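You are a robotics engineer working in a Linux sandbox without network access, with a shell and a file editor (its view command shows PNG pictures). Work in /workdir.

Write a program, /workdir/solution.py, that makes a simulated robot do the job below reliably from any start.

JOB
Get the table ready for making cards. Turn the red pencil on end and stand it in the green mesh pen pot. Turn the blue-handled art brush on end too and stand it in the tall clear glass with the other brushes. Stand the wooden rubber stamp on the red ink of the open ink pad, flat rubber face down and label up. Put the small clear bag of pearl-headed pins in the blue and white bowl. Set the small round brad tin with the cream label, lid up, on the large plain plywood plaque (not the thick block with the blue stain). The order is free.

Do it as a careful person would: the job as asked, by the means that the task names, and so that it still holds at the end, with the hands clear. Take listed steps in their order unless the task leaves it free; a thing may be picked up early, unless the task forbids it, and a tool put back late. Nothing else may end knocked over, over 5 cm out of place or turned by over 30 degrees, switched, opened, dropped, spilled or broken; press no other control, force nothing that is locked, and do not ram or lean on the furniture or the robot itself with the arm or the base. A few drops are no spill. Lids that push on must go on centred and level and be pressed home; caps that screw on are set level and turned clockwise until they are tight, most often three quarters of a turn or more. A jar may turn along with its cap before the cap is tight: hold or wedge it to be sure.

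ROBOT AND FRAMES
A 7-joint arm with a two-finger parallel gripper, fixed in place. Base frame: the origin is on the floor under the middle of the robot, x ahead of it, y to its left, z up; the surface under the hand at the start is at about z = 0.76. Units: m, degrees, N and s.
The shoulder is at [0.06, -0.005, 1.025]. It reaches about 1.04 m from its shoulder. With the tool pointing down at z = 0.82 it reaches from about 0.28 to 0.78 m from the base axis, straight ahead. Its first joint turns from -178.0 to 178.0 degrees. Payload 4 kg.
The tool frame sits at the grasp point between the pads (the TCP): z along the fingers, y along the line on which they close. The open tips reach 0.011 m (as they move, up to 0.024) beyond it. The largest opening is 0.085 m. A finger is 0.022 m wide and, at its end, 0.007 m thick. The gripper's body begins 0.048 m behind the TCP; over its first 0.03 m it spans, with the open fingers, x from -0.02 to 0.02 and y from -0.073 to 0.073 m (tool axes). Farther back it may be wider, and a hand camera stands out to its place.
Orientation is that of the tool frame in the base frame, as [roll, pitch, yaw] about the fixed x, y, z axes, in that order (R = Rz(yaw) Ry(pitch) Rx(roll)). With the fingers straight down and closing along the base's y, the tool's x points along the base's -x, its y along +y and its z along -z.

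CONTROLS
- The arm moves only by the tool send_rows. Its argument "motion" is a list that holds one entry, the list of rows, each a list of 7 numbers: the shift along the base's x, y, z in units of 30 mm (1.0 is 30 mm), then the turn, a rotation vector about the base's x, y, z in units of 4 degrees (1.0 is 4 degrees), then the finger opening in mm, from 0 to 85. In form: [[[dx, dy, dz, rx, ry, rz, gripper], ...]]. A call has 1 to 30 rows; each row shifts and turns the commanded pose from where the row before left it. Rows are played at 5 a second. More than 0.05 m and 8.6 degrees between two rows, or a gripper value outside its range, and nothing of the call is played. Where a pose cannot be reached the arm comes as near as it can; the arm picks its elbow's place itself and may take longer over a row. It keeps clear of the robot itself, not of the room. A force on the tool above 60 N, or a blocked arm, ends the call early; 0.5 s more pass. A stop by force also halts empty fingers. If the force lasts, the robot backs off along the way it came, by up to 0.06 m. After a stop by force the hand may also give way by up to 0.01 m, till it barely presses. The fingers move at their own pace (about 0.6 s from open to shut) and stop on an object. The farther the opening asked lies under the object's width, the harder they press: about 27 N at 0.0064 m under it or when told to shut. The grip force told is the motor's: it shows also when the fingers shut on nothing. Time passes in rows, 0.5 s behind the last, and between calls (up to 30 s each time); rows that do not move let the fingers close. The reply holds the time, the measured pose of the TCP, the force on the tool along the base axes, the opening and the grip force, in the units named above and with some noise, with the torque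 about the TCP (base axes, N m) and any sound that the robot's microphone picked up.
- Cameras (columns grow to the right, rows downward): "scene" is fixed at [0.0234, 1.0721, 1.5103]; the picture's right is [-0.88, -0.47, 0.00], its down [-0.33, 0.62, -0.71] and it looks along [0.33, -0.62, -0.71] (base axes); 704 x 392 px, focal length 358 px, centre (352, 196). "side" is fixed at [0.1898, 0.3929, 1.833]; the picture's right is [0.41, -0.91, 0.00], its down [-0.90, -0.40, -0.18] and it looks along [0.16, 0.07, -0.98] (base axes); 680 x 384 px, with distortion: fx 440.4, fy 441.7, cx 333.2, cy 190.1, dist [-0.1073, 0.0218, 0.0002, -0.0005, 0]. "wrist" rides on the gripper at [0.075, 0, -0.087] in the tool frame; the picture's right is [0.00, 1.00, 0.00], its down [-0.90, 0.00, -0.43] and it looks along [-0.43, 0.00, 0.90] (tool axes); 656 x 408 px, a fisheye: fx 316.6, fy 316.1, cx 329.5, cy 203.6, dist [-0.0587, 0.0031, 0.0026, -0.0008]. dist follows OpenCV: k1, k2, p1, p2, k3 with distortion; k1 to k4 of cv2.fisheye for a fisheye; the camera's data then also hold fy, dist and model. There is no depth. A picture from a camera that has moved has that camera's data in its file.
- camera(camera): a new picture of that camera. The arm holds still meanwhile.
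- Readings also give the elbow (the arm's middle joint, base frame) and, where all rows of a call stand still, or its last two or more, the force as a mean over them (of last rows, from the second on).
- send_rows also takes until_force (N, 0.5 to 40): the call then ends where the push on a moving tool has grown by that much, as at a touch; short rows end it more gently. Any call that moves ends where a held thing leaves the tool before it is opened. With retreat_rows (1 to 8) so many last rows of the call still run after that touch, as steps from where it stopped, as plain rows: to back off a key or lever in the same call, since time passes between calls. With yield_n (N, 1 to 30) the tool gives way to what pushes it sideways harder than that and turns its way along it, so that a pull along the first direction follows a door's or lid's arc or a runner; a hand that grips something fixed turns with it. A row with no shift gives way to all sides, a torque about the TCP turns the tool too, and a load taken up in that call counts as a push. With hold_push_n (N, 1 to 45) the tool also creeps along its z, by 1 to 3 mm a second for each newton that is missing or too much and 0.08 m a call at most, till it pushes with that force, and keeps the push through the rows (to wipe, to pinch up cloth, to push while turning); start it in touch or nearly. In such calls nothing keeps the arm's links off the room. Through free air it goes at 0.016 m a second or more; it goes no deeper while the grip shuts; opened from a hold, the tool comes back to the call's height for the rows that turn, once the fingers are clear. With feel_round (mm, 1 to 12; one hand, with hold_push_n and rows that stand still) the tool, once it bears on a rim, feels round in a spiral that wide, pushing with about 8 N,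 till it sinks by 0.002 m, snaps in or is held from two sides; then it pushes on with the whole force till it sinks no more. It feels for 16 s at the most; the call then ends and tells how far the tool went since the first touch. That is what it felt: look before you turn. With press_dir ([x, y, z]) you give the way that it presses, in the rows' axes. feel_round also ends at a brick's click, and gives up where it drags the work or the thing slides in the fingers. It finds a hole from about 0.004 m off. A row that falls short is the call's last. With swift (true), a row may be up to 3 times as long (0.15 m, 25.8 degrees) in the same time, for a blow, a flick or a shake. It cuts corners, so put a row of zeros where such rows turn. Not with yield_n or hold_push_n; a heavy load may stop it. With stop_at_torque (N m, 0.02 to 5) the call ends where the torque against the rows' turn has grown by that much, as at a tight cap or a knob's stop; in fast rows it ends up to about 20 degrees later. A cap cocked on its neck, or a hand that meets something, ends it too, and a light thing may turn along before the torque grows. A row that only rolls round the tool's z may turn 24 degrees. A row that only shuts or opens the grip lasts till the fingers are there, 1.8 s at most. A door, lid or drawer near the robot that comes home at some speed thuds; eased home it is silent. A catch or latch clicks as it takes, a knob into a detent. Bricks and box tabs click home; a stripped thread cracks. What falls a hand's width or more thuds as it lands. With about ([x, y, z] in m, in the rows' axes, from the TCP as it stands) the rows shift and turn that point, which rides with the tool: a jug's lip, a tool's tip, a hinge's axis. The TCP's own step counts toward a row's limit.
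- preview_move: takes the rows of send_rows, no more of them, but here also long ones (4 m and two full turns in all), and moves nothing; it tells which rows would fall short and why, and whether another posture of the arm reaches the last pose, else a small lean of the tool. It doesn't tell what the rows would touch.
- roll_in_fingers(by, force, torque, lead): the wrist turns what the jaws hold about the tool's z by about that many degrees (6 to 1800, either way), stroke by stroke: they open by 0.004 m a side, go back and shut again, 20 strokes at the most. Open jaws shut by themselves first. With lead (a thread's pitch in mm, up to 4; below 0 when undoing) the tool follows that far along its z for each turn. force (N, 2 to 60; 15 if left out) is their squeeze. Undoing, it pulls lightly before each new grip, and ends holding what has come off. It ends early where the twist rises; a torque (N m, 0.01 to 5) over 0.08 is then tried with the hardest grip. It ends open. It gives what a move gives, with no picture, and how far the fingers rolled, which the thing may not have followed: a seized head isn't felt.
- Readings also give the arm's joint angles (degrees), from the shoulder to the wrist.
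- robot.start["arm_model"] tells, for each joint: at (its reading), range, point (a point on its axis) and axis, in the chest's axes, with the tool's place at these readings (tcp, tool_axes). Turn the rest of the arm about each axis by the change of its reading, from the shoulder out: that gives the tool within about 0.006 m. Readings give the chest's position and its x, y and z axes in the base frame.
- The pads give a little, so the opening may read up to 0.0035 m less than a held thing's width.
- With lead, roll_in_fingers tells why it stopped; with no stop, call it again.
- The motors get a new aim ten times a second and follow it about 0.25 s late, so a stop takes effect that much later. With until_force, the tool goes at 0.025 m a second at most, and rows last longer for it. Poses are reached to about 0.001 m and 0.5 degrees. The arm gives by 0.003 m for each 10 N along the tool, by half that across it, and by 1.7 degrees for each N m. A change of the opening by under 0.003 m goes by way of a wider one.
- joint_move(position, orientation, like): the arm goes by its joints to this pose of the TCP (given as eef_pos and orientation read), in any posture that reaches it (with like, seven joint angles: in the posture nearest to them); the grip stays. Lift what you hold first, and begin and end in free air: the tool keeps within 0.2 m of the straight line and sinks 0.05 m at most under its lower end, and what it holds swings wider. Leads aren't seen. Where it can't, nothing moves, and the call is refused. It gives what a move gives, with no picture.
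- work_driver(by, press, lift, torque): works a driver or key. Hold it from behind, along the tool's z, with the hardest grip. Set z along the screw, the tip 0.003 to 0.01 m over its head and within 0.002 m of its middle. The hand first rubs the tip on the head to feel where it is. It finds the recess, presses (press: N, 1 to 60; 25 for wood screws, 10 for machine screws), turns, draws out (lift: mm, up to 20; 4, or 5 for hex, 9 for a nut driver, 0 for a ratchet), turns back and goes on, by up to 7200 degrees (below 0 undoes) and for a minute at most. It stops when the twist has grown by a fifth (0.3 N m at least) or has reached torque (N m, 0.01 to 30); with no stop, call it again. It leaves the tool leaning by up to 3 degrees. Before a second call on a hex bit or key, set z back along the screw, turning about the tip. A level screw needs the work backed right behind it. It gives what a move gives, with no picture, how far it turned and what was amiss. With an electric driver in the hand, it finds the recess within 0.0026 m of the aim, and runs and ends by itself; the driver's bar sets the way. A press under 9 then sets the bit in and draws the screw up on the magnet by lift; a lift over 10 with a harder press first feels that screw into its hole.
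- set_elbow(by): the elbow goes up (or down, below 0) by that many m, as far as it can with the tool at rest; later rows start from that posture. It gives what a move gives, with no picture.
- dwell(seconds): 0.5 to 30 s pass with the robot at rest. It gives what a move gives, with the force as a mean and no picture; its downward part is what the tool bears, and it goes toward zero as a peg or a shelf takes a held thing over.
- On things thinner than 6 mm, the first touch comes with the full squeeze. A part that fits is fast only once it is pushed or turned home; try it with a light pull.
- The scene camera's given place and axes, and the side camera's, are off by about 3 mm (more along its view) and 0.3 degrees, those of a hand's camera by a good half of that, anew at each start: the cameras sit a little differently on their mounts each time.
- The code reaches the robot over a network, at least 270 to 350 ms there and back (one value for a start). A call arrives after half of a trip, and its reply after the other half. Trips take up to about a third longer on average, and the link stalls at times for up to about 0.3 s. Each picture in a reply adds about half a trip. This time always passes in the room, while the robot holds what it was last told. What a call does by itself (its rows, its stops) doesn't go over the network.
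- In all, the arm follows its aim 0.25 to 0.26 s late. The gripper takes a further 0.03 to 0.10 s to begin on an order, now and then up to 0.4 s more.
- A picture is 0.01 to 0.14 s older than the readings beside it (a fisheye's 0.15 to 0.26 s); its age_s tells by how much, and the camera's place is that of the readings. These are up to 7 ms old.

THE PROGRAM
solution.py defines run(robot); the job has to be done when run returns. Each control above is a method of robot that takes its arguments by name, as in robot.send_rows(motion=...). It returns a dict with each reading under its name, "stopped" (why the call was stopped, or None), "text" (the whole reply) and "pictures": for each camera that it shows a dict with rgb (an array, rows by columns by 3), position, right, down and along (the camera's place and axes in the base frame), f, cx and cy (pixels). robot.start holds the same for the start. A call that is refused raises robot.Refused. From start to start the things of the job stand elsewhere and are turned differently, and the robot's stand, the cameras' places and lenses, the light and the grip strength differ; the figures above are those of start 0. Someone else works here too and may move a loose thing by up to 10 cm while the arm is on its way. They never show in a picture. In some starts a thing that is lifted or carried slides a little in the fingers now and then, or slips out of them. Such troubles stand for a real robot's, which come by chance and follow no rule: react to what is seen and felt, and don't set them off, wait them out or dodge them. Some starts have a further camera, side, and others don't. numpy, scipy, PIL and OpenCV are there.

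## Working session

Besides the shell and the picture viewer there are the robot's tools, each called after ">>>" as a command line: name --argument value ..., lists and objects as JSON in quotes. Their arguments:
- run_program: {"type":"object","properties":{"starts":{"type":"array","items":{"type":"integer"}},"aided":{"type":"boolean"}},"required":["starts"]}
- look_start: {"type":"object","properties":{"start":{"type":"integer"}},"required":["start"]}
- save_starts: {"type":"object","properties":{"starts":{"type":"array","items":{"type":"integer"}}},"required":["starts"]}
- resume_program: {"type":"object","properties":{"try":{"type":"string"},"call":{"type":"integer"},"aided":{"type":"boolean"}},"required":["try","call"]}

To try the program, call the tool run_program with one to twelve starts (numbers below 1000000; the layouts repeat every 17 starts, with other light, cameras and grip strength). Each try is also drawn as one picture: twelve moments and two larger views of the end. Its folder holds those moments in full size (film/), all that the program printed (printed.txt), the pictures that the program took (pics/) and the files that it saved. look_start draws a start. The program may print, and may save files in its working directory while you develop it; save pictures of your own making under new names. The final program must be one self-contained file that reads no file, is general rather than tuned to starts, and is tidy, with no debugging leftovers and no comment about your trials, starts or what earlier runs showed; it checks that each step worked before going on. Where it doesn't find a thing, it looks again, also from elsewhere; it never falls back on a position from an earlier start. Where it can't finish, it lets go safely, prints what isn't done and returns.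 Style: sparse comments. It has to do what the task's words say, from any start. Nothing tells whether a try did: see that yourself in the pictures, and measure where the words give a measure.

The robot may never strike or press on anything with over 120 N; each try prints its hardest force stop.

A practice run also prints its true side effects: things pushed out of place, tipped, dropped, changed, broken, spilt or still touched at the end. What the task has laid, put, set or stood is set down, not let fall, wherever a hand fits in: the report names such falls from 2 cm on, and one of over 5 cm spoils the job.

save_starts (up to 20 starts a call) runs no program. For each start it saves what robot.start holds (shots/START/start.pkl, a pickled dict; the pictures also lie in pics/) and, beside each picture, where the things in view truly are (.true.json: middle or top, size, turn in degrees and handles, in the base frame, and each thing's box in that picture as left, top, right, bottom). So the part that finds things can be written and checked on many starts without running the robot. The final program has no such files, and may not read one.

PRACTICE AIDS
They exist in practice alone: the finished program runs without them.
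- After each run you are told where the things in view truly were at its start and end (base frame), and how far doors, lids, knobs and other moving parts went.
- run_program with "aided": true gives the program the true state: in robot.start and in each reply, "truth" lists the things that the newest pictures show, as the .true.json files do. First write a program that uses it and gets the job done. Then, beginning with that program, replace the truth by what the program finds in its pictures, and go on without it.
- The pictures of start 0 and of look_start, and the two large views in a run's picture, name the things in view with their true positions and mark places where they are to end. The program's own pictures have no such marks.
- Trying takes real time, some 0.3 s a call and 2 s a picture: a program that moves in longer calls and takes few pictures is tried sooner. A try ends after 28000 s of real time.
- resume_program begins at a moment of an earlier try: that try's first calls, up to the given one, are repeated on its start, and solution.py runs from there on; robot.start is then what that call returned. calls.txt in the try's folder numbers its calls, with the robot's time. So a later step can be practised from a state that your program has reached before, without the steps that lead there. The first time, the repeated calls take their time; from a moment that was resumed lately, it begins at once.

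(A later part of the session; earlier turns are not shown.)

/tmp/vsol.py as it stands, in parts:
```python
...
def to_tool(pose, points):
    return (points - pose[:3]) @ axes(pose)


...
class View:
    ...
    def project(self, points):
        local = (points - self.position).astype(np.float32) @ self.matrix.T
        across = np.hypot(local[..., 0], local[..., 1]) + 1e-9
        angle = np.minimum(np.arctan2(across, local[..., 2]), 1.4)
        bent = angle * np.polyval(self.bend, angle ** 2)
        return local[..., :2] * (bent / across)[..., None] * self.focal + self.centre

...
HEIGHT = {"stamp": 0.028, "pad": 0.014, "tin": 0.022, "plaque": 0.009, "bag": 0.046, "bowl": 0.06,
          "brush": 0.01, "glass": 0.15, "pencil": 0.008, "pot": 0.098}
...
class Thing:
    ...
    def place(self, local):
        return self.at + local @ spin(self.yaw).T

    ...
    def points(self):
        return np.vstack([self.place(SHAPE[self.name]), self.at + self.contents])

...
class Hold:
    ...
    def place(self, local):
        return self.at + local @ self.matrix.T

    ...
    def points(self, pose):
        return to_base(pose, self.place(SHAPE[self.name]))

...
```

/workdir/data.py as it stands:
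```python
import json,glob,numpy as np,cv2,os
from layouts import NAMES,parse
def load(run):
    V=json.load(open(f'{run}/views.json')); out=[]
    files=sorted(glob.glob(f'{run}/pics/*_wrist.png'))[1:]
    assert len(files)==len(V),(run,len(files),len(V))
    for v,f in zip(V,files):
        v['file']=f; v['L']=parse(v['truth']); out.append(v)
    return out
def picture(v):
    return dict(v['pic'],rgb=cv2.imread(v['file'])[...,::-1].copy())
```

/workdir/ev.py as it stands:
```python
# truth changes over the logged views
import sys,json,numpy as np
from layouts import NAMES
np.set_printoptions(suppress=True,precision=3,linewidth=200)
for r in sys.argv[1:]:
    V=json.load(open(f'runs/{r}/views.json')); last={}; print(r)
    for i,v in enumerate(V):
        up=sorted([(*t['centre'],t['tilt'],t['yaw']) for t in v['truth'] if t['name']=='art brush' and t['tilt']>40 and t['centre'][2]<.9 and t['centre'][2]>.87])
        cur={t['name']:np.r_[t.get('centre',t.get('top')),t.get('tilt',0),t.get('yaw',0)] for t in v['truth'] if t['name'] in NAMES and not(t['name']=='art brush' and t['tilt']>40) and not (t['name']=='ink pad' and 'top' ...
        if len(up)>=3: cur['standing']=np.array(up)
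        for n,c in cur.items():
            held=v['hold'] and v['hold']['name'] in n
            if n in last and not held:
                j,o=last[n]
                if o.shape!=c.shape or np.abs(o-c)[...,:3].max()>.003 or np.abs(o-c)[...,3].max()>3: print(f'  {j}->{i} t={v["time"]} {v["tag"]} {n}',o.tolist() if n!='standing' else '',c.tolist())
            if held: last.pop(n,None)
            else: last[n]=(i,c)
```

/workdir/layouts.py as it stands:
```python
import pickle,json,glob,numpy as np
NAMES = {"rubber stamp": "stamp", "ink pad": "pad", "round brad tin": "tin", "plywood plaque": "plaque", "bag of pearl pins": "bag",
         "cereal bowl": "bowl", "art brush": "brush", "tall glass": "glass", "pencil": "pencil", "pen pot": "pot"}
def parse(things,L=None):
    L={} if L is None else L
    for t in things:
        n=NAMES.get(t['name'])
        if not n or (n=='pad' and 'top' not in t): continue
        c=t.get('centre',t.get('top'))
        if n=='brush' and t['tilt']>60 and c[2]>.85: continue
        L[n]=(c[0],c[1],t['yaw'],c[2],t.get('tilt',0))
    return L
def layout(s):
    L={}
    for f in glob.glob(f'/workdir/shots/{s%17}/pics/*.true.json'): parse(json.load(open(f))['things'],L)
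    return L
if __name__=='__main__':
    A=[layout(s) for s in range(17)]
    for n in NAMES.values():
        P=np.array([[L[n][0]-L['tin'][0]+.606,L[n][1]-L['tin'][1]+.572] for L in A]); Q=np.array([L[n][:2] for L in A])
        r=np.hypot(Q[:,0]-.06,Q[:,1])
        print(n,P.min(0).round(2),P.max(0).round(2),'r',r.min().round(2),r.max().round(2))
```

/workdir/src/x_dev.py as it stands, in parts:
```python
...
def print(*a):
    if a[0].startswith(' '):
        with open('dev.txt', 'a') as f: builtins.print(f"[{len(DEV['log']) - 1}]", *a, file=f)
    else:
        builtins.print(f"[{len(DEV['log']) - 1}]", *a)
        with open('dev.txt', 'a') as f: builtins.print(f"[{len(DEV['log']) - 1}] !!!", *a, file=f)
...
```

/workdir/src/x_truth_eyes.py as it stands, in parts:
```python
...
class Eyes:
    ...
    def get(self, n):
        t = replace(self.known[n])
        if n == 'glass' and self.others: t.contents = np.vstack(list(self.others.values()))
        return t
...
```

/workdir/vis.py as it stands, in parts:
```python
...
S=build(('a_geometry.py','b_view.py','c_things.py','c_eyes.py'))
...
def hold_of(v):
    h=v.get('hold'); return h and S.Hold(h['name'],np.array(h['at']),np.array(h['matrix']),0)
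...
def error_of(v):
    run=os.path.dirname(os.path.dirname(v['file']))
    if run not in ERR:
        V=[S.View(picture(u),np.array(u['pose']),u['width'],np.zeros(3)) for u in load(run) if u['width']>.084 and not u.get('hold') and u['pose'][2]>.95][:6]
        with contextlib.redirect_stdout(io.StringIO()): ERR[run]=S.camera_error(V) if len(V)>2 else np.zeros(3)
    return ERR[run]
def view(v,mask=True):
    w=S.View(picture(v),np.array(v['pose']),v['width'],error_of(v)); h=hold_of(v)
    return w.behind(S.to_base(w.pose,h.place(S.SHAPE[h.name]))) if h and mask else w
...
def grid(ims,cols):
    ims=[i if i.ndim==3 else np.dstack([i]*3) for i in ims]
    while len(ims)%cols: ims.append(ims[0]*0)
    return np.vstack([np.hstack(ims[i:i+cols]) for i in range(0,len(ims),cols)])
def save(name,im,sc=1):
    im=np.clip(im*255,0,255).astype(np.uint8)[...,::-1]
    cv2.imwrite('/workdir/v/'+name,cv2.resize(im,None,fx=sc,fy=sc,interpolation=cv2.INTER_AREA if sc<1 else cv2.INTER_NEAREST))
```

View /workdir/v/a.png

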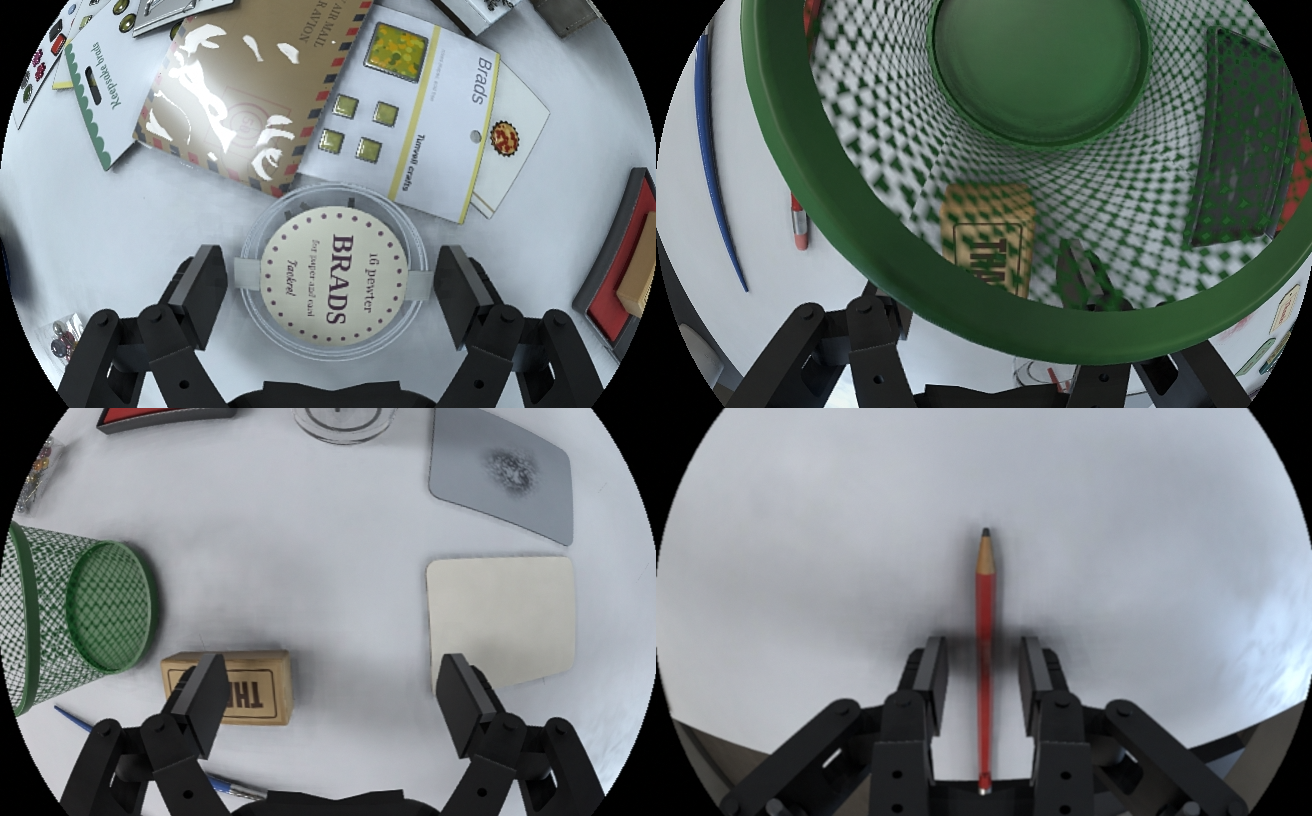

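```bash
cd /workdir && cat t15.py; python3 ev.py 013_start232; grep -n "" runs/013_start232/dev.txt | sed -n '45,110p' | cut -c1-200
```

```text
# hint fits: at the true place and at false places, in close views
from vis import *
import pickle
from multiprocessing import Pool
def one(run):
    rng=np.random.default_rng(1); out=[]
    for i,v in enumerate(load(run)):
        w=None
        for n,t in v['L'].items():
            if v.get('hold') and v['hold']['name']==n or t[4]>20: continue
            cam=np.array(v['pic']['position']); z=t[3]-S.HEIGHT[n]/2 if n!='pad' else S.TABLE
            z=S.TABLE if abs(z-S.TABLE)<.006 or n not in S.PLACE else z
            if n in('pad','plaque','bowl') and any(S.PLACE.get(m)==n and np.hypot(u[0]-t[0],u[1]-t[1])<.06 and not(v.get('hold') and v['hold']['name']==m) for m,u in v['L'].items()): continue
            spot=np.array([t[0],t[1],z,t[2]])
            if np.linalg.norm(spot[:2]-np.array(v['pose'][:2]))>.1 or np.linalg.norm(spot[:3]-cam)>.42: continue
            w=w or view(v)
            fs=[S.fitted([w],n,spot+[0,0,0,d]) for d in ((0,180) if n in('pad',) else (0,))]
            f=max(fs,key=lambda f:f.score)
            out.append((run[-8:],i,n,True,float(f.score),float(f.seen),float(f.sharp),float(np.linalg.norm(f.at-spot[:3]))))
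            for k in range(4):
                d=rng.uniform(.025,.1)*S.level(rng.uniform(0,360))
                g=S.fitted([w],n,f.spot()+np.r_[d,0])
                if np.linalg.norm(g.at-f.at)>.012: out.append((run[-8:],i,n,False,float(g.score),float(g.seen),float(g.sharp),float(np.linalg.norm(g.at-f.at))))
    return out
if __name__=='__main__':
    R=sum(Pool(2).map(one,sorted(glob.glob('/workdir/runs/01[1-9]_*')),1),[])
    for n in S.CUES:
        T=np.array([r[4:] for r in R if r[2]==n and r[3] and r[5]>.3]); F=np.array([r[4:] for r in R if r[2]==n and not r[3] and r[5]>.3])
        H=sum(r[2]==n and r[3] and r[5]<=.3 for r in R)
        print(n,len(T),'hidden',H,'true<.3/.1/.05',[(T[:,0]<x).sum() for x in(.3,.1,.05)],'err',np.percentile(T[:,3],[50,95,100]).round(4),'| false',len(F),'>.3/.1/.05/.02',[(F[:,0]>x).sum() for x in(.3,.1,.05,.02)])
    print([ (r[0],r[1],r[2],round(r[4],2),round(r[5],2),round(r[6],2)) for r in R if r[3] and r[5]>.3 and r[4]<.1])
013_start232
  42->43 t=313.0 look/aligned/stand tall glass [0.605, 0.18, 0.835, 0.0, 64.0] [0.606, 0.183, 0.836, 2.0, 64.0]
  42->43 t=313.0 look/aligned/stand standing  [[0.593, 0.196, 0.884, 85.0, 115.0], [0.609, 0.206, 0.886, 92.0, 63.0], [0.617, 0.203, 0.886, 82.0, 52.0]]
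  43->44 t=324.0 look/look_from/inspect tall glass [0.606, 0.183, 0.836, 2.0, 64.0] [0.605, 0.18, 0.835, 0.0, 64.0]
  43->44 t=324.0 look/look_from/inspect standing  [[0.591, 0.19, 0.883, 88.0, 122.0], [0.606, 0.163, 0.883, 104.0, -90.0], [0.619, 0.177, 0.88, 107.0, -31.0]]
  53->54 t=384.0 look/aligned/stand standing  [[0.591, 0.187, 0.881, 85.0, 118.0], [0.605, 0.162, 0.883, 103.0, -92.0], [0.617, 0.172, 0.88, 105.0, -39.0]]
  54->55 t=391.8 look/stand/deliver standing  [[0.591, 0.186, 0.881, 85.0, 120.0], [0.607, 0.165, 0.881, 108.0, -111.0], [0.612, 0.194, 0.886, 87.0, 43.0], [0.619, 0.178, 0.88, 107.0, -29.0]]
  55->56 t=406.2 look/look_from/inspect standing  [[0.591, 0.186, 0.881, 85.0, 120.0], [0.607, 0.165, 0.881, 108.0, -111.0], [0.618, 0.195, 0.886, 84.0, 32.0], [0.619, 0.178, 0.88, 107.0, -29.0]]
  72->73 t=553.3 look/look_from/inspect pencil [0.293, 0.147, 0.764, 9.0, -3.0] [0.294, 0.147, 0.764, 0.0, 58.0]
  84->86 t=633.6 look/look_from/inspect standing  [[0.591, 0.186, 0.881, 85.0, 120.0], [0.607, 0.165, 0.881, 108.0, -111.0], [0.618, 0.195, 0.886, 84.0, 32.0]]
  86->87 t=639.1 look/look_from/inspect standing  [[0.591, 0.186, 0.881, 85.0, 120.0], [0.607, 0.165, 0.881, 108.0, -111.0], [0.618, 0.195, 0.886, 84.0, 32.0], [0.619, 0.178, 0.88, 107.0, -29.0]]
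45:[24]      refresh bag ([0.48, 0.505, 0.76, 114.789], 1.0, 1.0, 2.61, 0.3)
46:[25]      refresh bag ([0.48, 0.503, 0.76, 116.25], 1.0, 1.0, 2.5, 1.6)
47:[25]      width bag 0.0423 [-0.1  0.4  1.8] tilt 0.1
48:[25]    way [ 0.321  0.761  0.817 70.517 24.1   -0.2  ] 3.57 [ 84.  63.  43.  44. -45.  60.  17.]
49:[26]      refresh bowl ([0.333, 0.767, 0.76, 0.0], 1.0, 0.55, 0.7, 1.7)
50:[27]      refresh bowl ([0.333, 0.767, 0.76, 0.0], 1.0, 0.6, 0.75, 0.7)
51:[27]      feel: stopped in row 11: the force on the tool changed by as much as was asked; the commanded pose now lies on the row's line, as far along as the tool got [0.     0.0005 0.0118] [0.3 1.1
52:[27]      landed bag -0.002215230539615254
53:[28]      refresh bowl ([0.333, 0.767, 0.76, 0.0], 1.0, 0.56, 0.81, 0.4)
54:[29]      refresh bowl ([0.333, 0.767, 0.76, 0.0], 1.0, 1.0, 0.59, 0.6)
55:[29]      filled 0.39
56:[32]      refresh glass ([0.605, 0.181, 0.76, 0.0], 1.0, 1.0, 0.54, 0.7)
57:[32]      heads [[-0.011, 0.028, 0.22], [0.004, 0.029, 0.22], [-0.037, 0.0, 0.22]]
58:[33]      refresh brush ([0.351, 0.28, 0.76, 279.694], 1.0, 1.0, 2.66, 1.9)
59:[33]    grip brush [  0.364   0.199   0.784 459.694  55.      0.   ] 0.85 237.9
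60:[34]      refresh brush ([0.348, 0.285, 0.76, 279.593], 1.0, 1.0, 2.61, 4.7)
61:[35]      refresh brush ([0.349, 0.283, 0.76, 280.866], 1.0, 1.0, 2.49, 1.5)
62:[35]      feel: stopped in row 9: the force on the tool changed by as much as was asked; the commanded pose now lies on the row's line, as far along as the tool got [ 0.0011 -0.0001  0.0122] [-0.2 
63:[36]      refresh brush ([0.349, 0.284, 0.76, 280.662], 1.0, 1.0, 2.62, 0.4)
64:[36]      width brush 0.0068 [ 0.1  0.4 -1.2] tilt 54.9
65:[36]    way [   0.615    0.146    0.966 -108.908  -37.88    -5.284] 0.65 [ -17.   20.  -16.   60.  -27.   87. -113.]
66:[37]      brush slide 0.026 4.0 2.28 1.5
67:[37]      refresh glass ([0.606, 0.179, 0.76, 0.0], 1.0, 0.79, 0.52, 2.4)
68:[37] !!! brush: the brush has slid in the fingers
69:[40]      refresh glass ([0.605, 0.182, 0.76, 0.0], 1.0, 1.0, 0.48, 2.7)
70:[40]      heads [[-0.011, 0.028, 0.22], [-0.037, -0.0, 0.22], [0.004, 0.028, 0.22], [0.009, 0.03, 0.22]]
71:[40]    way [   0.611    0.148    0.939 -117.608  -41.225   -6.025] 3.58 [-12.  18.   7.  88. -43.  74. -83.]
72:[41]      brush slide 0.001 -0.5 2.15 2.02
73:[41]      refresh glass ([0.605, 0.179, 0.76, 0.0], 1.0, 0.66, 0.25, 2.7)
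74:[42]      brush slide 0.002 0.5 2.24 2.24
75:[42]      refresh glass ([0.606, 0.179, 0.76, 0.0], 1.0, 0.73, 0.52, 1.6)
76:[43]      brush slide -0.005 13.0 2.51 0.98
77:[43]      refresh glass ([0.608, 0.186, 0.76, 0.0], 0.87, 0.74, 0.65, 7.2)
78:[43] !!! brush: the brush has slid in the fingers
79:[46]      refresh glass ([0.605, 0.182, 0.76, 0.0], 1.0, 1.0, 0.47, 4.9)
80:[46]      heads [[0.0, -0.042, 0.221], [0.038, -0.021, 0.221], [-0.029, 0.026, 0.221], [-0.028, 0.032, 0.221], [0.046, -0.019, 0.221], [-0.005, -0.037, 0.22]]
81:[46]    way [  0.595   0.208   0.937 164.783 -51.063   8.244] 4.63 [ 34.  17. -32. 102.  65.  75.  68.]
82:[47]      brush slide -0.021 -6.0 1.9 1.47
83:[47]      refresh glass ([0.605, 0.18, 0.76, 0.0], 1.0, 0.69, 0.56, 1.3)
84:[47] !!! brush: the brush has slid in the fingers
85:[50]      refresh glass ([0.606, 0.181, 0.76, 0.0], 1.0, 1.0, 0.55, 1.3)
86:[50]      heads [[-0.029, 0.028, 0.221], [0.001, -0.042, 0.221], [0.04, -0.021, 0.221], [-0.032, 0.022, 0.22], [0.047, -0.018, 0.221]]
87:[50]    way [  0.597   0.206   0.961 171.269 -44.439   7.037] 4.63 [  0.  14. -64. 103.  63.  71.  82.]
88:[51]      brush slide 0.0 -0.5 2.17 2.14
89:[51]      refresh glass ([0.605, 0.179, 0.76, 0.0], 1.0, 0.7, 0.56, 2.1)
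90:[52]      brush slide 0.0 0.0 2.53 2.53
91:[52]      refresh glass ([0.605, 0.18, 0.76, 0.0], 1.0, 0.74, 0.65, 0.8)
92:[53]      refresh glass ([0.604, 0.181, 0.76, 0.0], 1.0, 0.31, 0.54, 0.5)
93:[54]      refresh glass ([0.605, 0.18, 0.76, 0.0], 1.0, 0.83, 0.67, 1.0)
94:[54]      feel: stopped in row 8: the force on the tool changed by as much as was asked; the commanded pose now lies on the row's line, as far along as the tool got [0.0007 0.0003 0.0145] [0.1 0.5 
95:[54]      landed brush 0.0005458598159571171
96:[54]      TRUE SLIDE brush [-0.0015 -0.014   0.011 ] 107 0.0068
97:[55]      refresh glass ([0.605, 0.18, 0.76, 0.0], 1.0, 0.84, 0.53, 0.4)
98:[56]      refresh glass ([0.606, 0.182, 0.76, 0.0], 1.0, 1.0, 0.62, 1.8)
99:[56]      standing brush 0.74 [[0.01, 0.01, 0.013], [0.007, 0.012, 0.238]]
100:[57]      refresh pencil ([0.293, 0.148, 0.76, 357.533], 1.0, 1.0, 2.8, 1.8)
101:[57]    shift pencil 1.9 [ 0.  0.  0. 60.] 0.87
102:[58]      refresh pencil ([0.293, 0.148, 0.76, 357.067], 1.0, 1.0, 2.81, 0.3)
103:[59]      refresh pencil ([0.292, 0.148, 0.76, 357.0], 1.0, 1.0, 2.72, 0.8)
104:[59]      feel: stopped in row 8: the force on the tool changed by as much as was asked; the commanded pose now lies on the row's line, as far along as the tool got [-0.0002 -0.0002  0.0119] [-0.1
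105:[60]      refresh pencil None
106:[60] !!! pencil: the pencil is not seen where it was
107:[61]      refresh pencil ([0.294, 0.148, 0.76, 357.266], 1.0, 1.0, 2.8, 1.4)
108:[61]    shift pencil 1.87 [ 0.  0.  0. 60.] 0.86
109:[62]      refresh pencil ([0.293, 0.148, 0.76, 357.266], 1.0, 1.0, 2.83, 0.6)
110:[63]      refresh pencil ([0.292, 0.148, 0.76, 356.8], 1.0, 1.0, 2.73, 0.8)
```

```bash
cd /workdir && cat runs/013_start237/dev.txt | cut -c1-200 | head -40; grep -n "shift\|grip \|!!!" runs/013_start237/dev.txt | tail -22 | cut -c1-200; cat mock.py
```

```text
[5]      camera [-0.   0.  -2.1] 0.31
[5]      find stamp ([0.565, 0.02, 0.76, 130.657], 1.0, 1.0, 0.95)
[5]      find pad ([0.81, 0.077, 0.76, 20.644], 1.0, 1.0, 1.04)
[5]      find plaque ([0.331, 0.501, 0.76, 170.622], 1.0, 1.0, 0.51)
[5]      find tin ([0.658, 0.274, 0.76, 0.0], 1.0, 1.0, 0.58)
[5]      find bag ([0.457, 0.269, 0.76, 314.523], 1.0, 1.0, 2.0)
[5]      find bowl ([0.459, 0.7, 0.76, 0.0], 1.0, 1.0, 0.3)
[5]      find pot ([0.543, 0.139, 0.76, 0.0], 1.0, 1.0, 0.57)
[5]      find glass ([0.573, -0.082, 0.76, 0.0], 1.0, 1.0, 0.5)
[5]      find brush ([0.339, -0.027, 0.76, 190.204], 1.0, 1.0, 1.84)
[5]      find pencil ([0.301, 0.163, 0.76, 261.333], 1.0, 1.0, 2.07)
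[6]      refresh stamp ([0.564, 0.019, 0.76, 131.15], 1.0, 1.0, 1.67, 0.7)
[6]    shift stamp 4.41 [  0.12   0.     0.   -30.  ] 3.11
[6] !!! stamp: the arm finds no clear way
[7]      refresh stamp ([0.565, 0.019, 0.76, 131.15], 1.0, 1.0, 1.66, 0.2)
[7]    shift stamp 4.39 [  0.12   0.     0.   -30.  ] 3.08
[7] !!! stamp: the arm finds no clear way
[8]      refresh stamp ([0.564, 0.019, 0.76, 131.642], 1.0, 1.0, 1.68, 0.3)
[8]    shift stamp 4.35 [  0.12   0.     0.   -30.  ] 3.04
[8] !!! stamp: the arm finds no clear way
[9]      refresh stamp ([0.564, 0.019, 0.76, 130.985], 1.0, 1.0, 1.65, 0.0)
[9]    shift stamp 4.42 [  0.12   0.     0.   -30.  ] 3.12
[9] !!! stamp: the arm finds no clear way
[10]      refresh stamp ([0.564, 0.019, 0.76, 131.314], 1.0, 1.0, 1.68, 0.2)
[10]    shift stamp 4.36 [  0.12   0.     0.   -30.  ] 3.05
[10] !!! stamp: the arm finds no clear way
[11]      refresh stamp ([0.564, 0.019, 0.76, 131.314], 1.0, 1.0, 1.66, 0.0)
[11]    shift stamp 4.36 [  0.12   0.     0.   -30.  ] 3.05
[11] !!! stamp: the arm finds no clear way
[12]      refresh tin ([0.658, 0.273, 0.76, 0.0], 1.0, 1.0, 1.04, 0.8)
[12]    grip tin [ 0.657  0.272  0.783 24.522 15.     0.   ] 0.0 164.7
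[13]      refresh tin ([0.658, 0.273, 0.76, 0.0], 1.0, 1.0, 1.01, 0.3)
[14]      refresh tin ([0.658, 0.273, 0.76, 0.0], 1.0, 1.0, 0.92, 0.6)
[15]      refresh tin ([0.657, 0.273, 0.76, 0.0], 1.0, 1.0, 0.73, 0.6)
[15]      width tin 0.0721 [-0.3  0.3  2.7] tilt 15.5
[15]    way [ 0.331  0.501  0.793 61.598 15.5   -0.1  ] 0.0 [ 44.  36. -27. 101.  29.  35. -25.]
[16]      refresh plaque ([0.332, 0.5, 0.76, 170.94], 1.0, 0.64, 0.89, 1.5)
[17]      refresh plaque ([0.331, 0.5, 0.76, 170.622], 1.0, 0.4, 0.95, 0.4)
[17]      feel: stopped in row 6: the force on the tool changed by as much as was asked; the commanded pose now lies on the row's line, as far along as the tool got [-0.0004  0.0005  0.0139] [-1.  -0.
[17]      landed tin -9.98223482292504e-05
13:[6]    shift stamp 4.41 [  0.12   0.     0.   -30.  ] 3.11
14:[6] !!! stamp: the arm finds no clear way
16:[7]    shift stamp 4.39 [  0.12   0.     0.   -30.  ] 3.08
17:[7] !!! stamp: the arm finds no clear way
19:[8]    shift stamp 4.35 [  0.12   0.     0.   -30.  ] 3.04
20:[8] !!! stamp: the arm finds no clear way
22:[9]    shift stamp 4.42 [  0.12   0.     0.   -30.  ] 3.12
23:[9] !!! stamp: the arm finds no clear way
25:[10]    shift stamp 4.36 [  0.12   0.     0.   -30.  ] 3.05
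26:[10] !!! stamp: the arm finds no clear way
28:[11]    shift stamp 4.36 [  0.12   0.     0.   -30.  ] 3.05
29:[11] !!! stamp: the arm finds no clear way
31:[12]    grip tin [ 0.657  0.272  0.783 24.522 15.     0.   ] 0.0 164.7
46:[20]    grip bag [  0.466   0.278   0.791 407.313  15.      0.   ] 1.98 212.5
62:[31]    shift brush 3.57 [ 0.06 -0.06  0.   30.  ] 0.93
71:[35]    grip brush [ 0.346 -0.139  0.784 41.12  55.     0.   ] 1.69 329.1
90:[45]    grip pencil [  0.313   0.227   0.786 261.733  48.      0.   ] 0.08 398.1
119:[59]    grip stamp [  0.565   0.019   0.792 131.314   8.      0.   ] 3.39 491.4
133:[66] !!! All five things are in their places.
import os,sys,time,pickle,traceback,io,contextlib
import numpy as np
from layouts import layout
src=''.join(open('src/'+f).read() for f in ['a_geometry.py','b_view.py','c_things.py','c_eyes.py','d_pilot.py','e_plan.py','f_job.py'])+'\nimport sys\ndef dev_start(job): job.pilot.robot.job=job\n'
open('/tmp/mocksol.py','w').write(src); sys.path.insert(0,'/tmp'); import mocksol as S
from mocksol import *
np.set_printoptions(suppress=True,precision=3,linewidth=200)
def world(s):
    rng=np.random.default_rng(s); L=layout(s)
    W={n:Thing(n,np.array([v[0],v[1],TABLE]),v[2]) for n,v in L.items()}
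    edge=W['tin'].at[0]-.415
    if s>=17:
        for n in W:
            if n=='tin': continue
            for k in range(200):
                t=replace(W[n],at=W[n].at+np.r_[rng.uniform(-.06,.06,2),0],yaw=rng.uniform(-180,180))
                o=cKDTree(np.vstack([W[m].points() for m in W if m!=n])[:,:2])
                if o.query(t.points()[:,:2])[0].min()>.02 and t.at[0]>edge+.02 and np.linalg.norm(t.at[:2]-SHOULDER[:2])<(.91 if n=='bowl' else .86): W[n]=t;break
    W['glass'].contents=np.vstack([line(a,b) for a,b in (([.009,.002,.014],[.031,.01,.238]),([.006,.008,.014],[.021,.025,.238]),([-.012,-.007,.014],[-.015,.037,.234]))])@spin(W['glass'].yaw).T
    return W,edge
class MView:
    def __init__(s,pose): s.pose=pose; s.position=to_base(pose,CAMERA[None])[0]
    def behind(s,p): return s
class MEyes(S.Eyes):
    def look(s): s.robot.pics+=1; return MView(s.pilot.pose)
    def get(s,n):
        r=s.robot
        if n not in r.W or r.rng.random()<r.blind: return None
        return replace(r.W[n],at=r.W[n].at+np.r_[r.rng.normal(0,.001,2),0],contents=np.zeros((0,3)))
    def find(s,n,v):
        t=s.get(n)
        if t: s.keep(t)
        return t is not None
    def locate(s,n,v):
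        t=s.get(n); return t if t and np.abs(t.at-s.things[n].at).max()<.13 else None
    def calibrate(s,v): pass
    def chart(s,v): s.unfit=1
    def bare(s,t):
        p=t.points(); return p[:,0].min()>s.robot.edge+.02 and p[:,0].max()<s.robot.edge+.4 and p[:,1].min()>-.2 and p[:,1].max()<.8
    def hidden(s,n,v): return False
    def rests_on(s,n): return n in s.robot.placed
    def shows_inside(s,n,v):
        ok=n in s.robot.placed
        if ok and n in LENGTH: s.things.pop(n,None)
        return ok
S.Eyes=MEyes
S.regripped=lambda view,hold: hold
S.brushes_in=lambda views,glass: CUR[0].W['glass'].contents
CUR=[None]
TROUBLE=float(os.environ.get('TROUBLE',0)); GW=[0]
class Robot:
    class Refused(Exception): pass
    def __init__(s,k):
        s.start=pickle.load(open(f'shots/{k%17}/start.pkl','rb')); s.W,s.edge=world(k); s.arm=Arm(s.start); s.q=np.radians(s.start['joint angles']); s.w=OPEN
        s.rng=np.random.default_rng(k); s.blind=TROUBLE*.08; s.placed=set(); s.held=None; s.events=[]; s.least=1; CUR[0]=s
        s.pics=0;s.t=0;s.calls=0;s.jumps=0;s.prev=0
        p,R,_,_=s.arm.forward(s.q[None]); s.p,s.R=p[0],R[0]
    def reply(s,stopped=None,ok=True):
        s.calls+=1;s.t+=.8
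        return dict(text='' if ok else 'out of reach',eef_pos=s.p.copy(),orientation=Rotation.from_matrix(s.R).as_euler('xyz',degrees=True),grip_width=s.w,ft_force=[0,0,0],stopped=stopped,**{'joint angles':np.degrees(s.q)})
    def track(s,rows):
        p,R,q=s.p,s.R,s.q
        for r in rows:
            r=np.array(r); n=int(max(1,np.linalg.norm(r[:3])/1.7,np.linalg.norm(r[3:6])/2.2)+.99)
            for i in range(n):
                p2=p+r[:3]*.03/n; R2=Rotation.from_rotvec(r[3:6]*4/n,degrees=True).as_matrix()@R
                q2,room=s.arm.solve(pose_of(p2,R2)[None],q[None],6)
                if room[0]==-1: q2,room=s.arm.solve(pose_of(p2,R2)[None],q2,15)
                if room[0]==-1: return p,R,q,False
                p,R,q=p2,R2,q2[0]
        return p,R,q,True
    def preview_move(s,motion):
        assert len(motion[0])<=30; s.t+=.3; s.prev+=1
        return dict(text='ok' if s.track(motion[0])[3] else 'would fall short')
    def send_rows(s,motion,until_force=None):
        rows=motion[0]; stopped=None; assert len(rows)<=30
        assert all(np.linalg.norm(r[:3])<1.67 and np.linalg.norm(r[3:6])<2.15 for r in rows),rows
        if until_force and np.linalg.norm(rows[0][:3])*.03<.00125 and len(rows)>4: rows=rows[:len(rows)//3]; stopped='the force on the tool changed'
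        s.p,s.R,s.q,ok=s.track(rows); s.t+=.2*len(rows)
        w=rows[-1][6]/1000; pose=pose_of(s.p,s.R)
        if w==0 and s.w>0 and not s.held:
            s.w=0
            for n in PLACE:
                if n in s.W and np.linalg.norm(s.W[n].points()-s.p,axis=1).min()<.03:
                    s.w=GW[0]; s.held=Hold.taking(s.W.pop(n),pose,s.w); s.placed.discard(n); break
        elif w>0 or not s.held: s.w=w
        moving=np.abs(np.array(rows)[:,:3]).sum()>1
        slip=s.held and moving and s.rng.random()<TROUBLE*.06
        if s.held and (w>0 or slip):
            p,M=s.held.frame(pose); n=s.held.name; s.held=None; T=s.W[PLACE[n]]
            if slip: s.w=0; stopped='the held thing left'; s.events.append('slip '+n)
            inside=np.linalg.norm((p-T.at)[:2])<.04
            if inside: s.placed.add(n)
            if not (inside and n in LENGTH): s.W[n]=Thing(n,np.r_[p[:2],TABLE+inside*FLOOR[T.name]],bearing(M[:,0]))
        if moving and s.rng.random()<TROUBLE*.03:
            n=min(s.W,key=lambda n:np.linalg.norm(s.W[n].at-s.p))
            if n not in s.placed and not any(PLACE[m]==n for m in s.placed):
                t=replace(s.W[n],at=s.W[n].at+.07*level(s.rng.uniform(0,360)))
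                o=cKDTree(np.vstack([s.W[m].points() for m in s.W if m!=n])[:,:2])
                if o.query(t.points()[:,:2])[0].min()>.02 and t.at[0]>s.edge+.02: s.W[n]=t; s.events.append('move '+n)
        return s.reply(stopped,ok)
    def joint_move(s,position,orientation,like):
        R=Rotation.from_euler('xyz',orientation,degrees=True).as_matrix(); q,room=s.arm.solve(pose_of(position,R)[None],np.radians(like)[None])
        if room[0]==-1: raise s.Refused('no')
        s.p,s.R,s.q=np.array(position),R,q[0]; s.t+=4; s.jumps+=1; return s.reply()
    def camera(s,camera): pass
take=S.Job.take
def tk(self,name,grip): GW[0]=grip.width; take(self,name,grip)
S.Job.take=tk
def one(k,verbose=False):
    r=Robot(k); out=io.StringIO(); t0=time.time()
    with contextlib.redirect_stdout(sys.stdout if verbose else out):
        try: S.run(r)
        except Exception: print('CRASH',traceback.format_exc().replace('\n',' / '))
    o=out.getvalue().splitlines()
    print(k,f't={r.t:.0f} calls={r.calls} pics={r.pics} jumps={r.jumps} cpu={time.time()-t0:.0f} placed={len(r.placed)}',[l.split()[1] for l in o if l.startswith('   shift')],[l.split()[1][:2]+l.split()[-2] for l in o if l.startswith('   grip')],r.events,[l[:600] for l in o if l[0]!=' ' and not l.startswith('All')],flush=True)
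if __name__=='__main__':
    a=sys.argv[1:]
    if len(a)==1: one(int(a[0]),True)
    else:
        from multiprocessing import Pool
        Pool(2).map(one,range(int(a[0]),int(a[1])),1)
```

```bash
cd /workdir && export OMP_NUM_THREADS=1 OPENBLAS_NUM_THREADS=1 && cat > t28.py <<'E'
from vis import *
V=load('runs/013_start232'); ims=[]
for i in (36,37,41,42,43,47):
    v=V[i]; w=view(v,False); im=(picture(v)['rgb']/255.).copy(); h=hold_of(v)
    print(i,v['time'],np.array(v['pose']),v['width'])
    if h:
        P=h.points(w.pose)
        for p in w.project(P[::3]): cv2.circle(im,(int(p[0]),int(p[1])),1,(0,1,0),-1)
        print('  model centre',P.mean(0),'foot',P[0],'top',P[-1])
    for t in v['truth']:
        if t['name'] in('art brush','tall glass'): print('   ',t['name'],t['centre'],t['tilt'],t['yaw'])
    ims.append(im)
save('a.png',grid(ims,2),1)
E
python3 t28.py; grep -n "" runs/013_start232/calls.txt | awk -F'[ ]' '{print}' | cut -c1-160 | sed -n '150,200p'
```

```text
36 257.4 [ 0.3618  0.2022  0.7835 99.6    54.9     0.1   ] 0.031
    art brush [0.349, 0.281, 0.765] 0 -80.0
    tall glass [0.605, 0.18, 0.835] 0 64.0
    art brush [0.586, 0.174, 0.884] 95 158.0
    art brush [0.596, 0.2, 0.886] 87 113.0
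    art brush [0.608, 0.201, 0.886] 84 82.0
37 278.7 [   0.5779    0.1065    1.2256 -113.3     -35.2       0.3   ] 0.0068
  model centre [0.5857 0.1235 1.1432] foot [0.586  0.1235 1.0307] top [0.5853 0.1234 1.2557]
    art brush [0.586, 0.123, 1.146] 90 -173.0
    tall glass [0.605, 0.18, 0.835] 0 64.0
    art brush [0.586, 0.174, 0.884] 95 158.0
    art brush [0.596, 0.2, 0.886] 87 113.0
    art brush [0.608, 0.201, 0.886] 84 82.0
41 308.1 [   0.5567    0.0572    1.0977 -113.5     -39.3       0.1   ] 0.0068
  model centre [0.5646 0.0751 1.0427] foot [0.5648 0.0755 0.9302] top [0.5645 0.0748 1.1552]
    art brush [0.567, 0.08, 1.02] 94 -118.0
    tall glass [0.605, 0.18, 0.835] 0 64.0
    art brush [0.586, 0.174, 0.884] 95 158.0
    art brush [0.596, 0.2, 0.886] 87 113.0
    art brush [0.608, 0.201, 0.886] 84 82.0
42 310.5 [   0.5818    0.1115    1.097  -113.4     -38.4       0.3   ] 0.0068
  model centre [0.5897 0.1289 1.0427] foot [0.5898 0.1285 0.9302] top [0.5896 0.1294 1.1552]
    art brush [0.591, 0.133, 1.019] 94 -119.0
    tall glass [0.605, 0.18, 0.835] 0 64.0
    art brush [0.586, 0.174, 0.884] 95 158.0
    art brush [0.596, 0.2, 0.886] 87 113.0
    art brush [0.608, 0.201, 0.886] 84 82.0
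43 313.0 [   0.601     0.156     1.0946 -113.8     -39.1      -0.5   ] 0.0068
  model centre [0.6085 0.1739 1.0425] foot [0.6076 0.1743 0.93  ] top [0.6093 0.1736 1.155 ]
    art brush [0.605, 0.165, 1.017] 82 68.0
    tall glass [0.606, 0.183, 0.836] 2 64.0
    art brush [0.617, 0.203, 0.886] 82 52.0
    art brush [0.593, 0.196, 0.884] 85 115.0
    art brush [0.609, 0.206, 0.886] 92 63.0
47 341.8 [  0.4848   0.2372   1.0948 158.2    -51.9      0.1   ] 0.0068
  model centre [0.5049 0.229  1.0423] foot [0.5045 0.2292 0.9298] top [0.5052 0.2289 1.1548]
    art brush [0.51, 0.226, 1.022] 94 152.0
    tall glass [0.605, 0.18, 0.835] 0 64.0
    art brush [0.591, 0.19, 0.883] 88 122.0
    art brush [0.606, 0.163, 0.883] 104 -90.0
    art brush [0.619, 0.177, 0.88] 107 -31.0
150:150 308.5 s camera
151:151 310.5 s send_rows
152:152 310.9 s camera
153:153 313.0 s send_rows
154:154 313.4 s camera
155:155 316.1 s send_rows
156:156 317.1 s send_rows
157:157 317.8 s preview_move
158:158 324.0 s send_rows
159:159 324.3 s camera
160:160 325.2 s preview_move
161:161 328.3 s send_rows
162:162 328.7 s camera
163:163 329.7 s preview_move
164:164 334.6 s send_rows
165:165 334.9 s camera
166:166 336.1 s preview_move
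167:167 341.8 s send_rows
168:168 342.1 s camera
169:169 344.0 s send_rows
170:170 344.6 s preview_move
171:171 348.7 s send_rows
172:172 352.7 s send_rows
173:173 353.1 s camera
174:174 353.9 s preview_move
175:175 357.1 s send_rows
176:176 357.4 s camera
177:177 358.4 s preview_move
178:178 363.4 s send_rows
179:179 363.7 s camera
180:180 364.9 s preview_move
181:181 371.0 s send_rows
182:182 371.3 s camera
183:183 373.6 s send_rows
184:184 373.9 s camera
185:185 376.6 s send_rows
186:186 376.9 s camera
187:187 378.5 s send_rows
188:188 384.0 s send_rows
189:189 384.4 s camera
190:190 389.2 s send_rows
191:191 391.8 s send_rows
192:192 392.1 s camera
193:193 394.6 s send_rows
194:194 397.0 s send_rows
195:195 397.7 s preview_move
196:196 404.8 s send_rows
197:197 406.2 s send_rows
198:198 406.6 s camera
199:199 407.5 s preview_move
200:200 409.4 s send_rows
```

View /workdir/v/a.png

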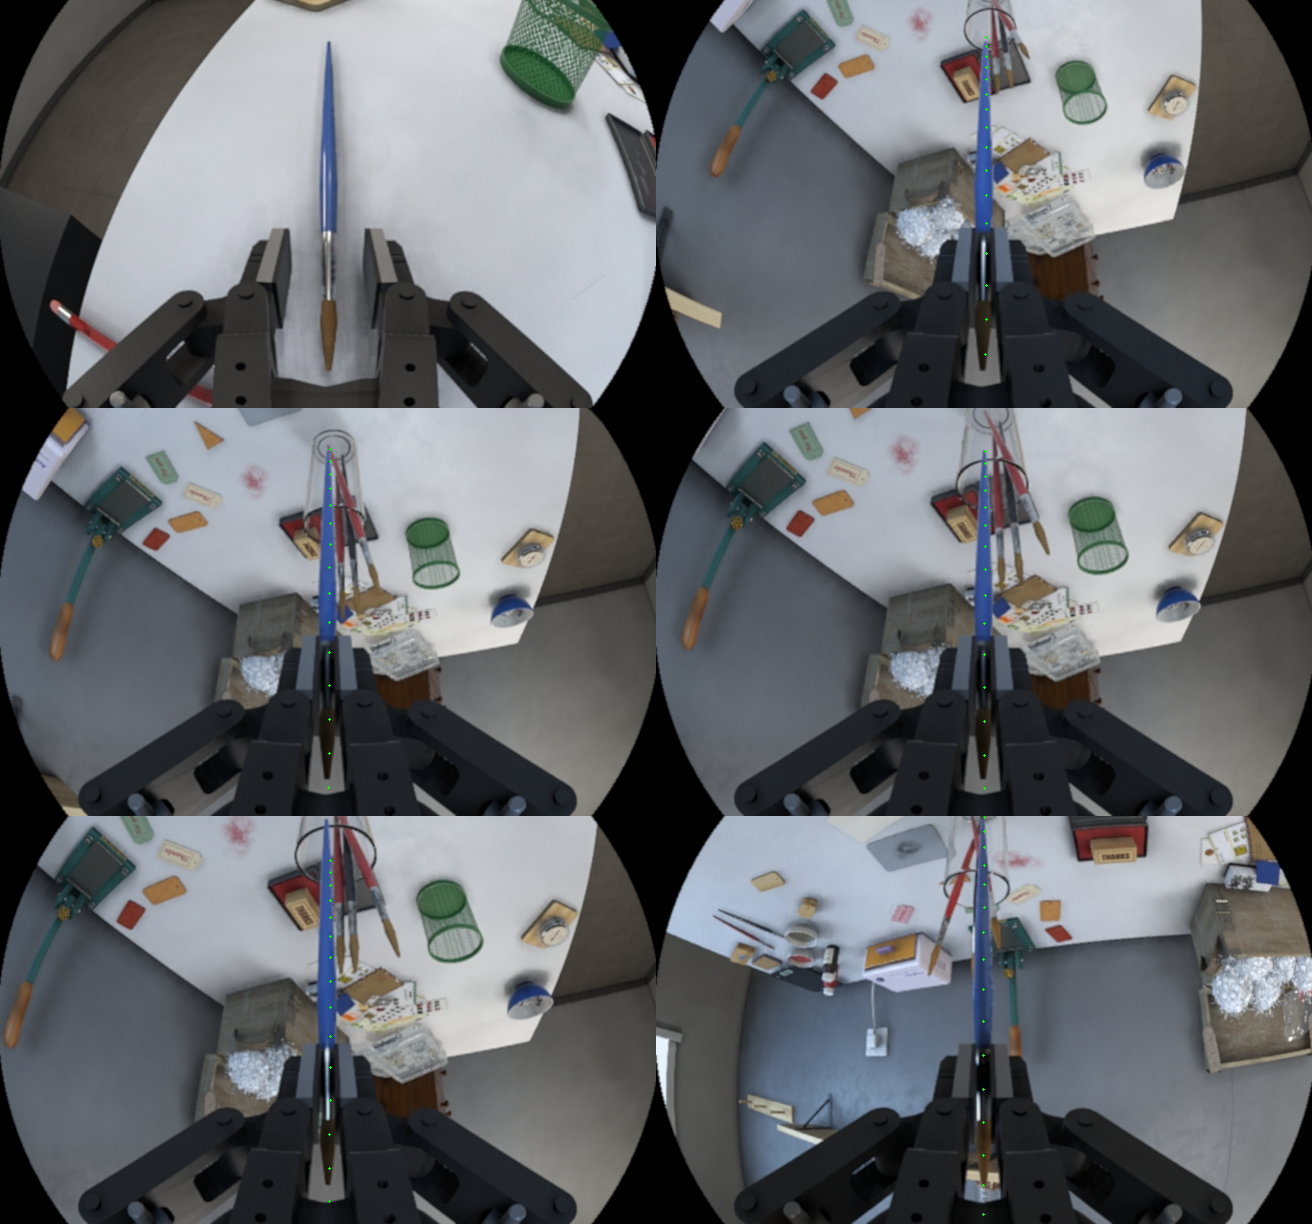

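```bash
cd /workdir && export OMP_NUM_THREADS=1 OPENBLAS_NUM_THREADS=1 && cat t17.py; grep -h "TRUE SLIDE" runs/01*/dev.txt runs/0*/printed.txt | head -40; python3 - <<'E'
import json
V=json.load(open('/workdir/runs/013_start232/views.json'))
print([t for t in V[41]['truth'] if t['name'] in ('art brush','pencil')])
E
```

```text
from vis import *
V=load('runs/012_start204'); ims=[]; maps=[]
for i in (56,57,58,59,60):
    v=V[i]; w=view(v,False); im=picture(v)['rgb']/255.; h=hold_of(V[56])
    m=np.dstack([w.between_fingers('blue').maps['blue']]*3)
    for x in(-.112,.053):
        p=w.project(S.to_base(w.pose,h.place(np.array([[x,0,.005]]))))[0]
        for k in(im,m): cv2.line(k,(int(p[0])+12,int(p[1])),(int(p[0])+22,int(p[1])),(1,0,0),1)
    ims.append(im[:330,260:400]); maps.append(m[:330,260:400])
save('a.png',np.vstack([np.hstack(ims),np.hstack(maps)]),2)
[59]      TRUE SLIDE brush [ 0.0078 -0.0001 -0.0059] 76 0.0071
[78]      TRUE SLIDE pencil [-0.0053 -0.0002 -0.0057] 90 0.008
[54]      TRUE SLIDE brush [-0.0015 -0.014   0.011 ] 107 0.0068
[{'name': 'pencil', 'centre': [0.293, 0.147, 0.764], 'size': [0.172, 0.008, 0.008], 'yaw': -3.0, 'tilt': 9, 'foot_top_z': [0.759, 0.768]}, {'name': 'art brush', 'centre': [0.567, 0.08, 1.02], 'size': [0.225, 0.009, 0.01], 'yaw': -118.0, 'tilt': 94, 'foot_top_z': [0.907, 1.133]}, {'name': 'art brush', 'centre': [0.586, 0.174, 0.884], 'size': [0.225, 0.009, 0.01], 'yaw': 158.0, 'tilt': 95, 'foot_top_z': [0.773, 0.996]}, {'name': 'art brush', 'centre': [0.596, 0.2, 0.886], 'size': [0.225, 0.009, 0.01], 'yaw': 113.0, 'tilt': 87, 'foot_top_z': [0.774, 0.999]}, {'name': 'art brush', 'centre': [0.608, 0.201, 0.886], 'size': [0.225, 0.009, 0.01], 'yaw': 82.0, 'tilt': 84, 'foot_top_z': [0.774, 0.999]}]
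```

```bash
cd /workdir && for r in runs/01[1-9]*; do echo $r $(grep -h " slide " $r/dev.txt $r/printed.txt 2>/dev/null| awk '{print $2,$4,$5,$6}' | sort -u | awk '($2>0.004||$2<-0.004||$3>3||$3<-3)' | tr '\n' ';'); done
```

```text
runs/011_start102
runs/011_start108
runs/011_start109
runs/011_start110
runs/011_start111
runs/011_start112
runs/011_start113
runs/011_start114
runs/011_start115
runs/011_start116
runs/011_start117
runs/011_start118
runs/012_start204 brush -0.001 -3.5 2.71;brush 0.0 -6.0 2.21;
runs/012_start207
runs/012_start219 pencil 0.008 2.0 2.77;
runs/013_start221
runs/013_start225
runs/013_start229
runs/013_start232 brush -0.005 13.0 2.51;brush -0.021 -6.0 1.9;brush 0.026 4.0 2.28;
runs/013_start236
runs/013_start237
```

```bash
cd /workdir && export OMP_NUM_THREADS=1 OPENBLAS_NUM_THREADS=1 && cat > t29.py <<'E'
from vis import *
from layouts import NAMES
for run in sorted(glob.glob('runs/01[0-9]_*')):
    if not os.path.exists(run+'/views.json'): continue
    V=json.load(open(run+'/views.json')); prev=None; out={}
    for i,v in enumerate(V):
        h=hold_of(v)
        if not h: prev=None; continue
        if prev is None or prev.name!=h.name: prev=h; out[(h.name,i)]=row=[]
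        c=prev.place(np.array([0,0,S.HEIGHT[h.name]/2])); ds=[]
        for t in v['truth']:
            if NAMES.get(t['name'])==h.name and 'centre' in t: ds.append((S.to_tool(np.array(v['pose']),np.array(t['centre']))-c)@prev.matrix)
        if ds: row.append(min(ds,key=np.linalg.norm)*1000)
    for k,row in out.items():
        row=np.array(row)
        if len(row) and np.abs(row).max()>3.5: print(run[5:],k,[r.round().astype(int).tolist() for r in row])
E
python3 t29.py
```

```text
012_start204 ('pencil', 66) [[-4, 0, 1], [-3, 0, 1], [-3, 0, 0], [-3, 0, 0], [-3, 0, 0]]
012_start207 ('brush', 51) [[3, 0, -1], [3, 0, -1], [4, -1, 0], [3, 0, -1], [1, 0, 0]]
012_start219 ('brush', 48) [[4, 0, 0], [3, 0, 0], [3, 0, 0], [4, -1, 1], [5, 0, 0], [4, 0, -1], [4, -1, 0], [4, 0, 0], [4, 0, 0], [4, 0, 0]]
012_start219 ('pencil', 79) [[8, -1, 0], [8, -1, 0], [8, -1, -1], [8, 1, 0], [8, 0, 0]]
013_start225 ('bag', 38) [[-2, 4, 0], [-1, 3, 0], [-1, 4, -1]]
013_start232 ('brush', 37) [[3, -1, 0], [3, 0, 0], [3, 0, -1], [3, 0, -1], [3, 0, -1], [3, 1, 0], [4, -1, 14], [4, 1, 13], [4, -1, 14], [4, -1, 13], [5, -1, 13], [5, 0, 13], [4, 0, 13], [5, -1, 13], [5, 0, 13], [5, 0, 14], [5, 0, 13], [5, 0, 13], [5, -1, 14]]
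013_start236 ('brush', 45) [[4, 2, 0], [3, 1, 0], [3, 0, 1], [2, 1, 1], [3, 1, 1]]
```

```bash
cd /workdir && export OMP_NUM_THREADS=1 OPENBLAS_NUM_THREADS=1 && cat > t30.py <<'E'
from vis import *
import pickle
# held-rod views before the foot is in the holder
out=[]
for run in sorted(glob.glob('runs/01[0-9]_*')):
    if not os.path.exists(run+'/views.json'): continue
    V=load(run); prev=None; n=0
    for i,v in enumerate(V):
        h=hold_of(v)
        if not h or h.name not in S.LENGTH: prev=None; continue
        if prev is None or prev.name!=h.name: prev=h; n=0
        if 'aligned' not in v['tag']: continue
        n+=1
        if n<=3 and not (run.endswith('232') and i>42 and h.name=='brush'): out.append((run[5:],i,prev,v,error_of(v)))
pickle.dump([(a,b,(h.name,h.at,h.matrix),v,e) for a,b,h,v,e in out],open('/tmp/held.pkl','wb'))
ims=[]
for run,i,h,v,e in out:
    if h.name=='brush' and (not ims or last!=run): ims.append(picture(v)['rgb'][10:390,290:370]/255.); last=run
print(len(out),len(ims))
save('a.png',grid(ims,11),1.5)
E
python3 t30.py
```

```text
54 9
```

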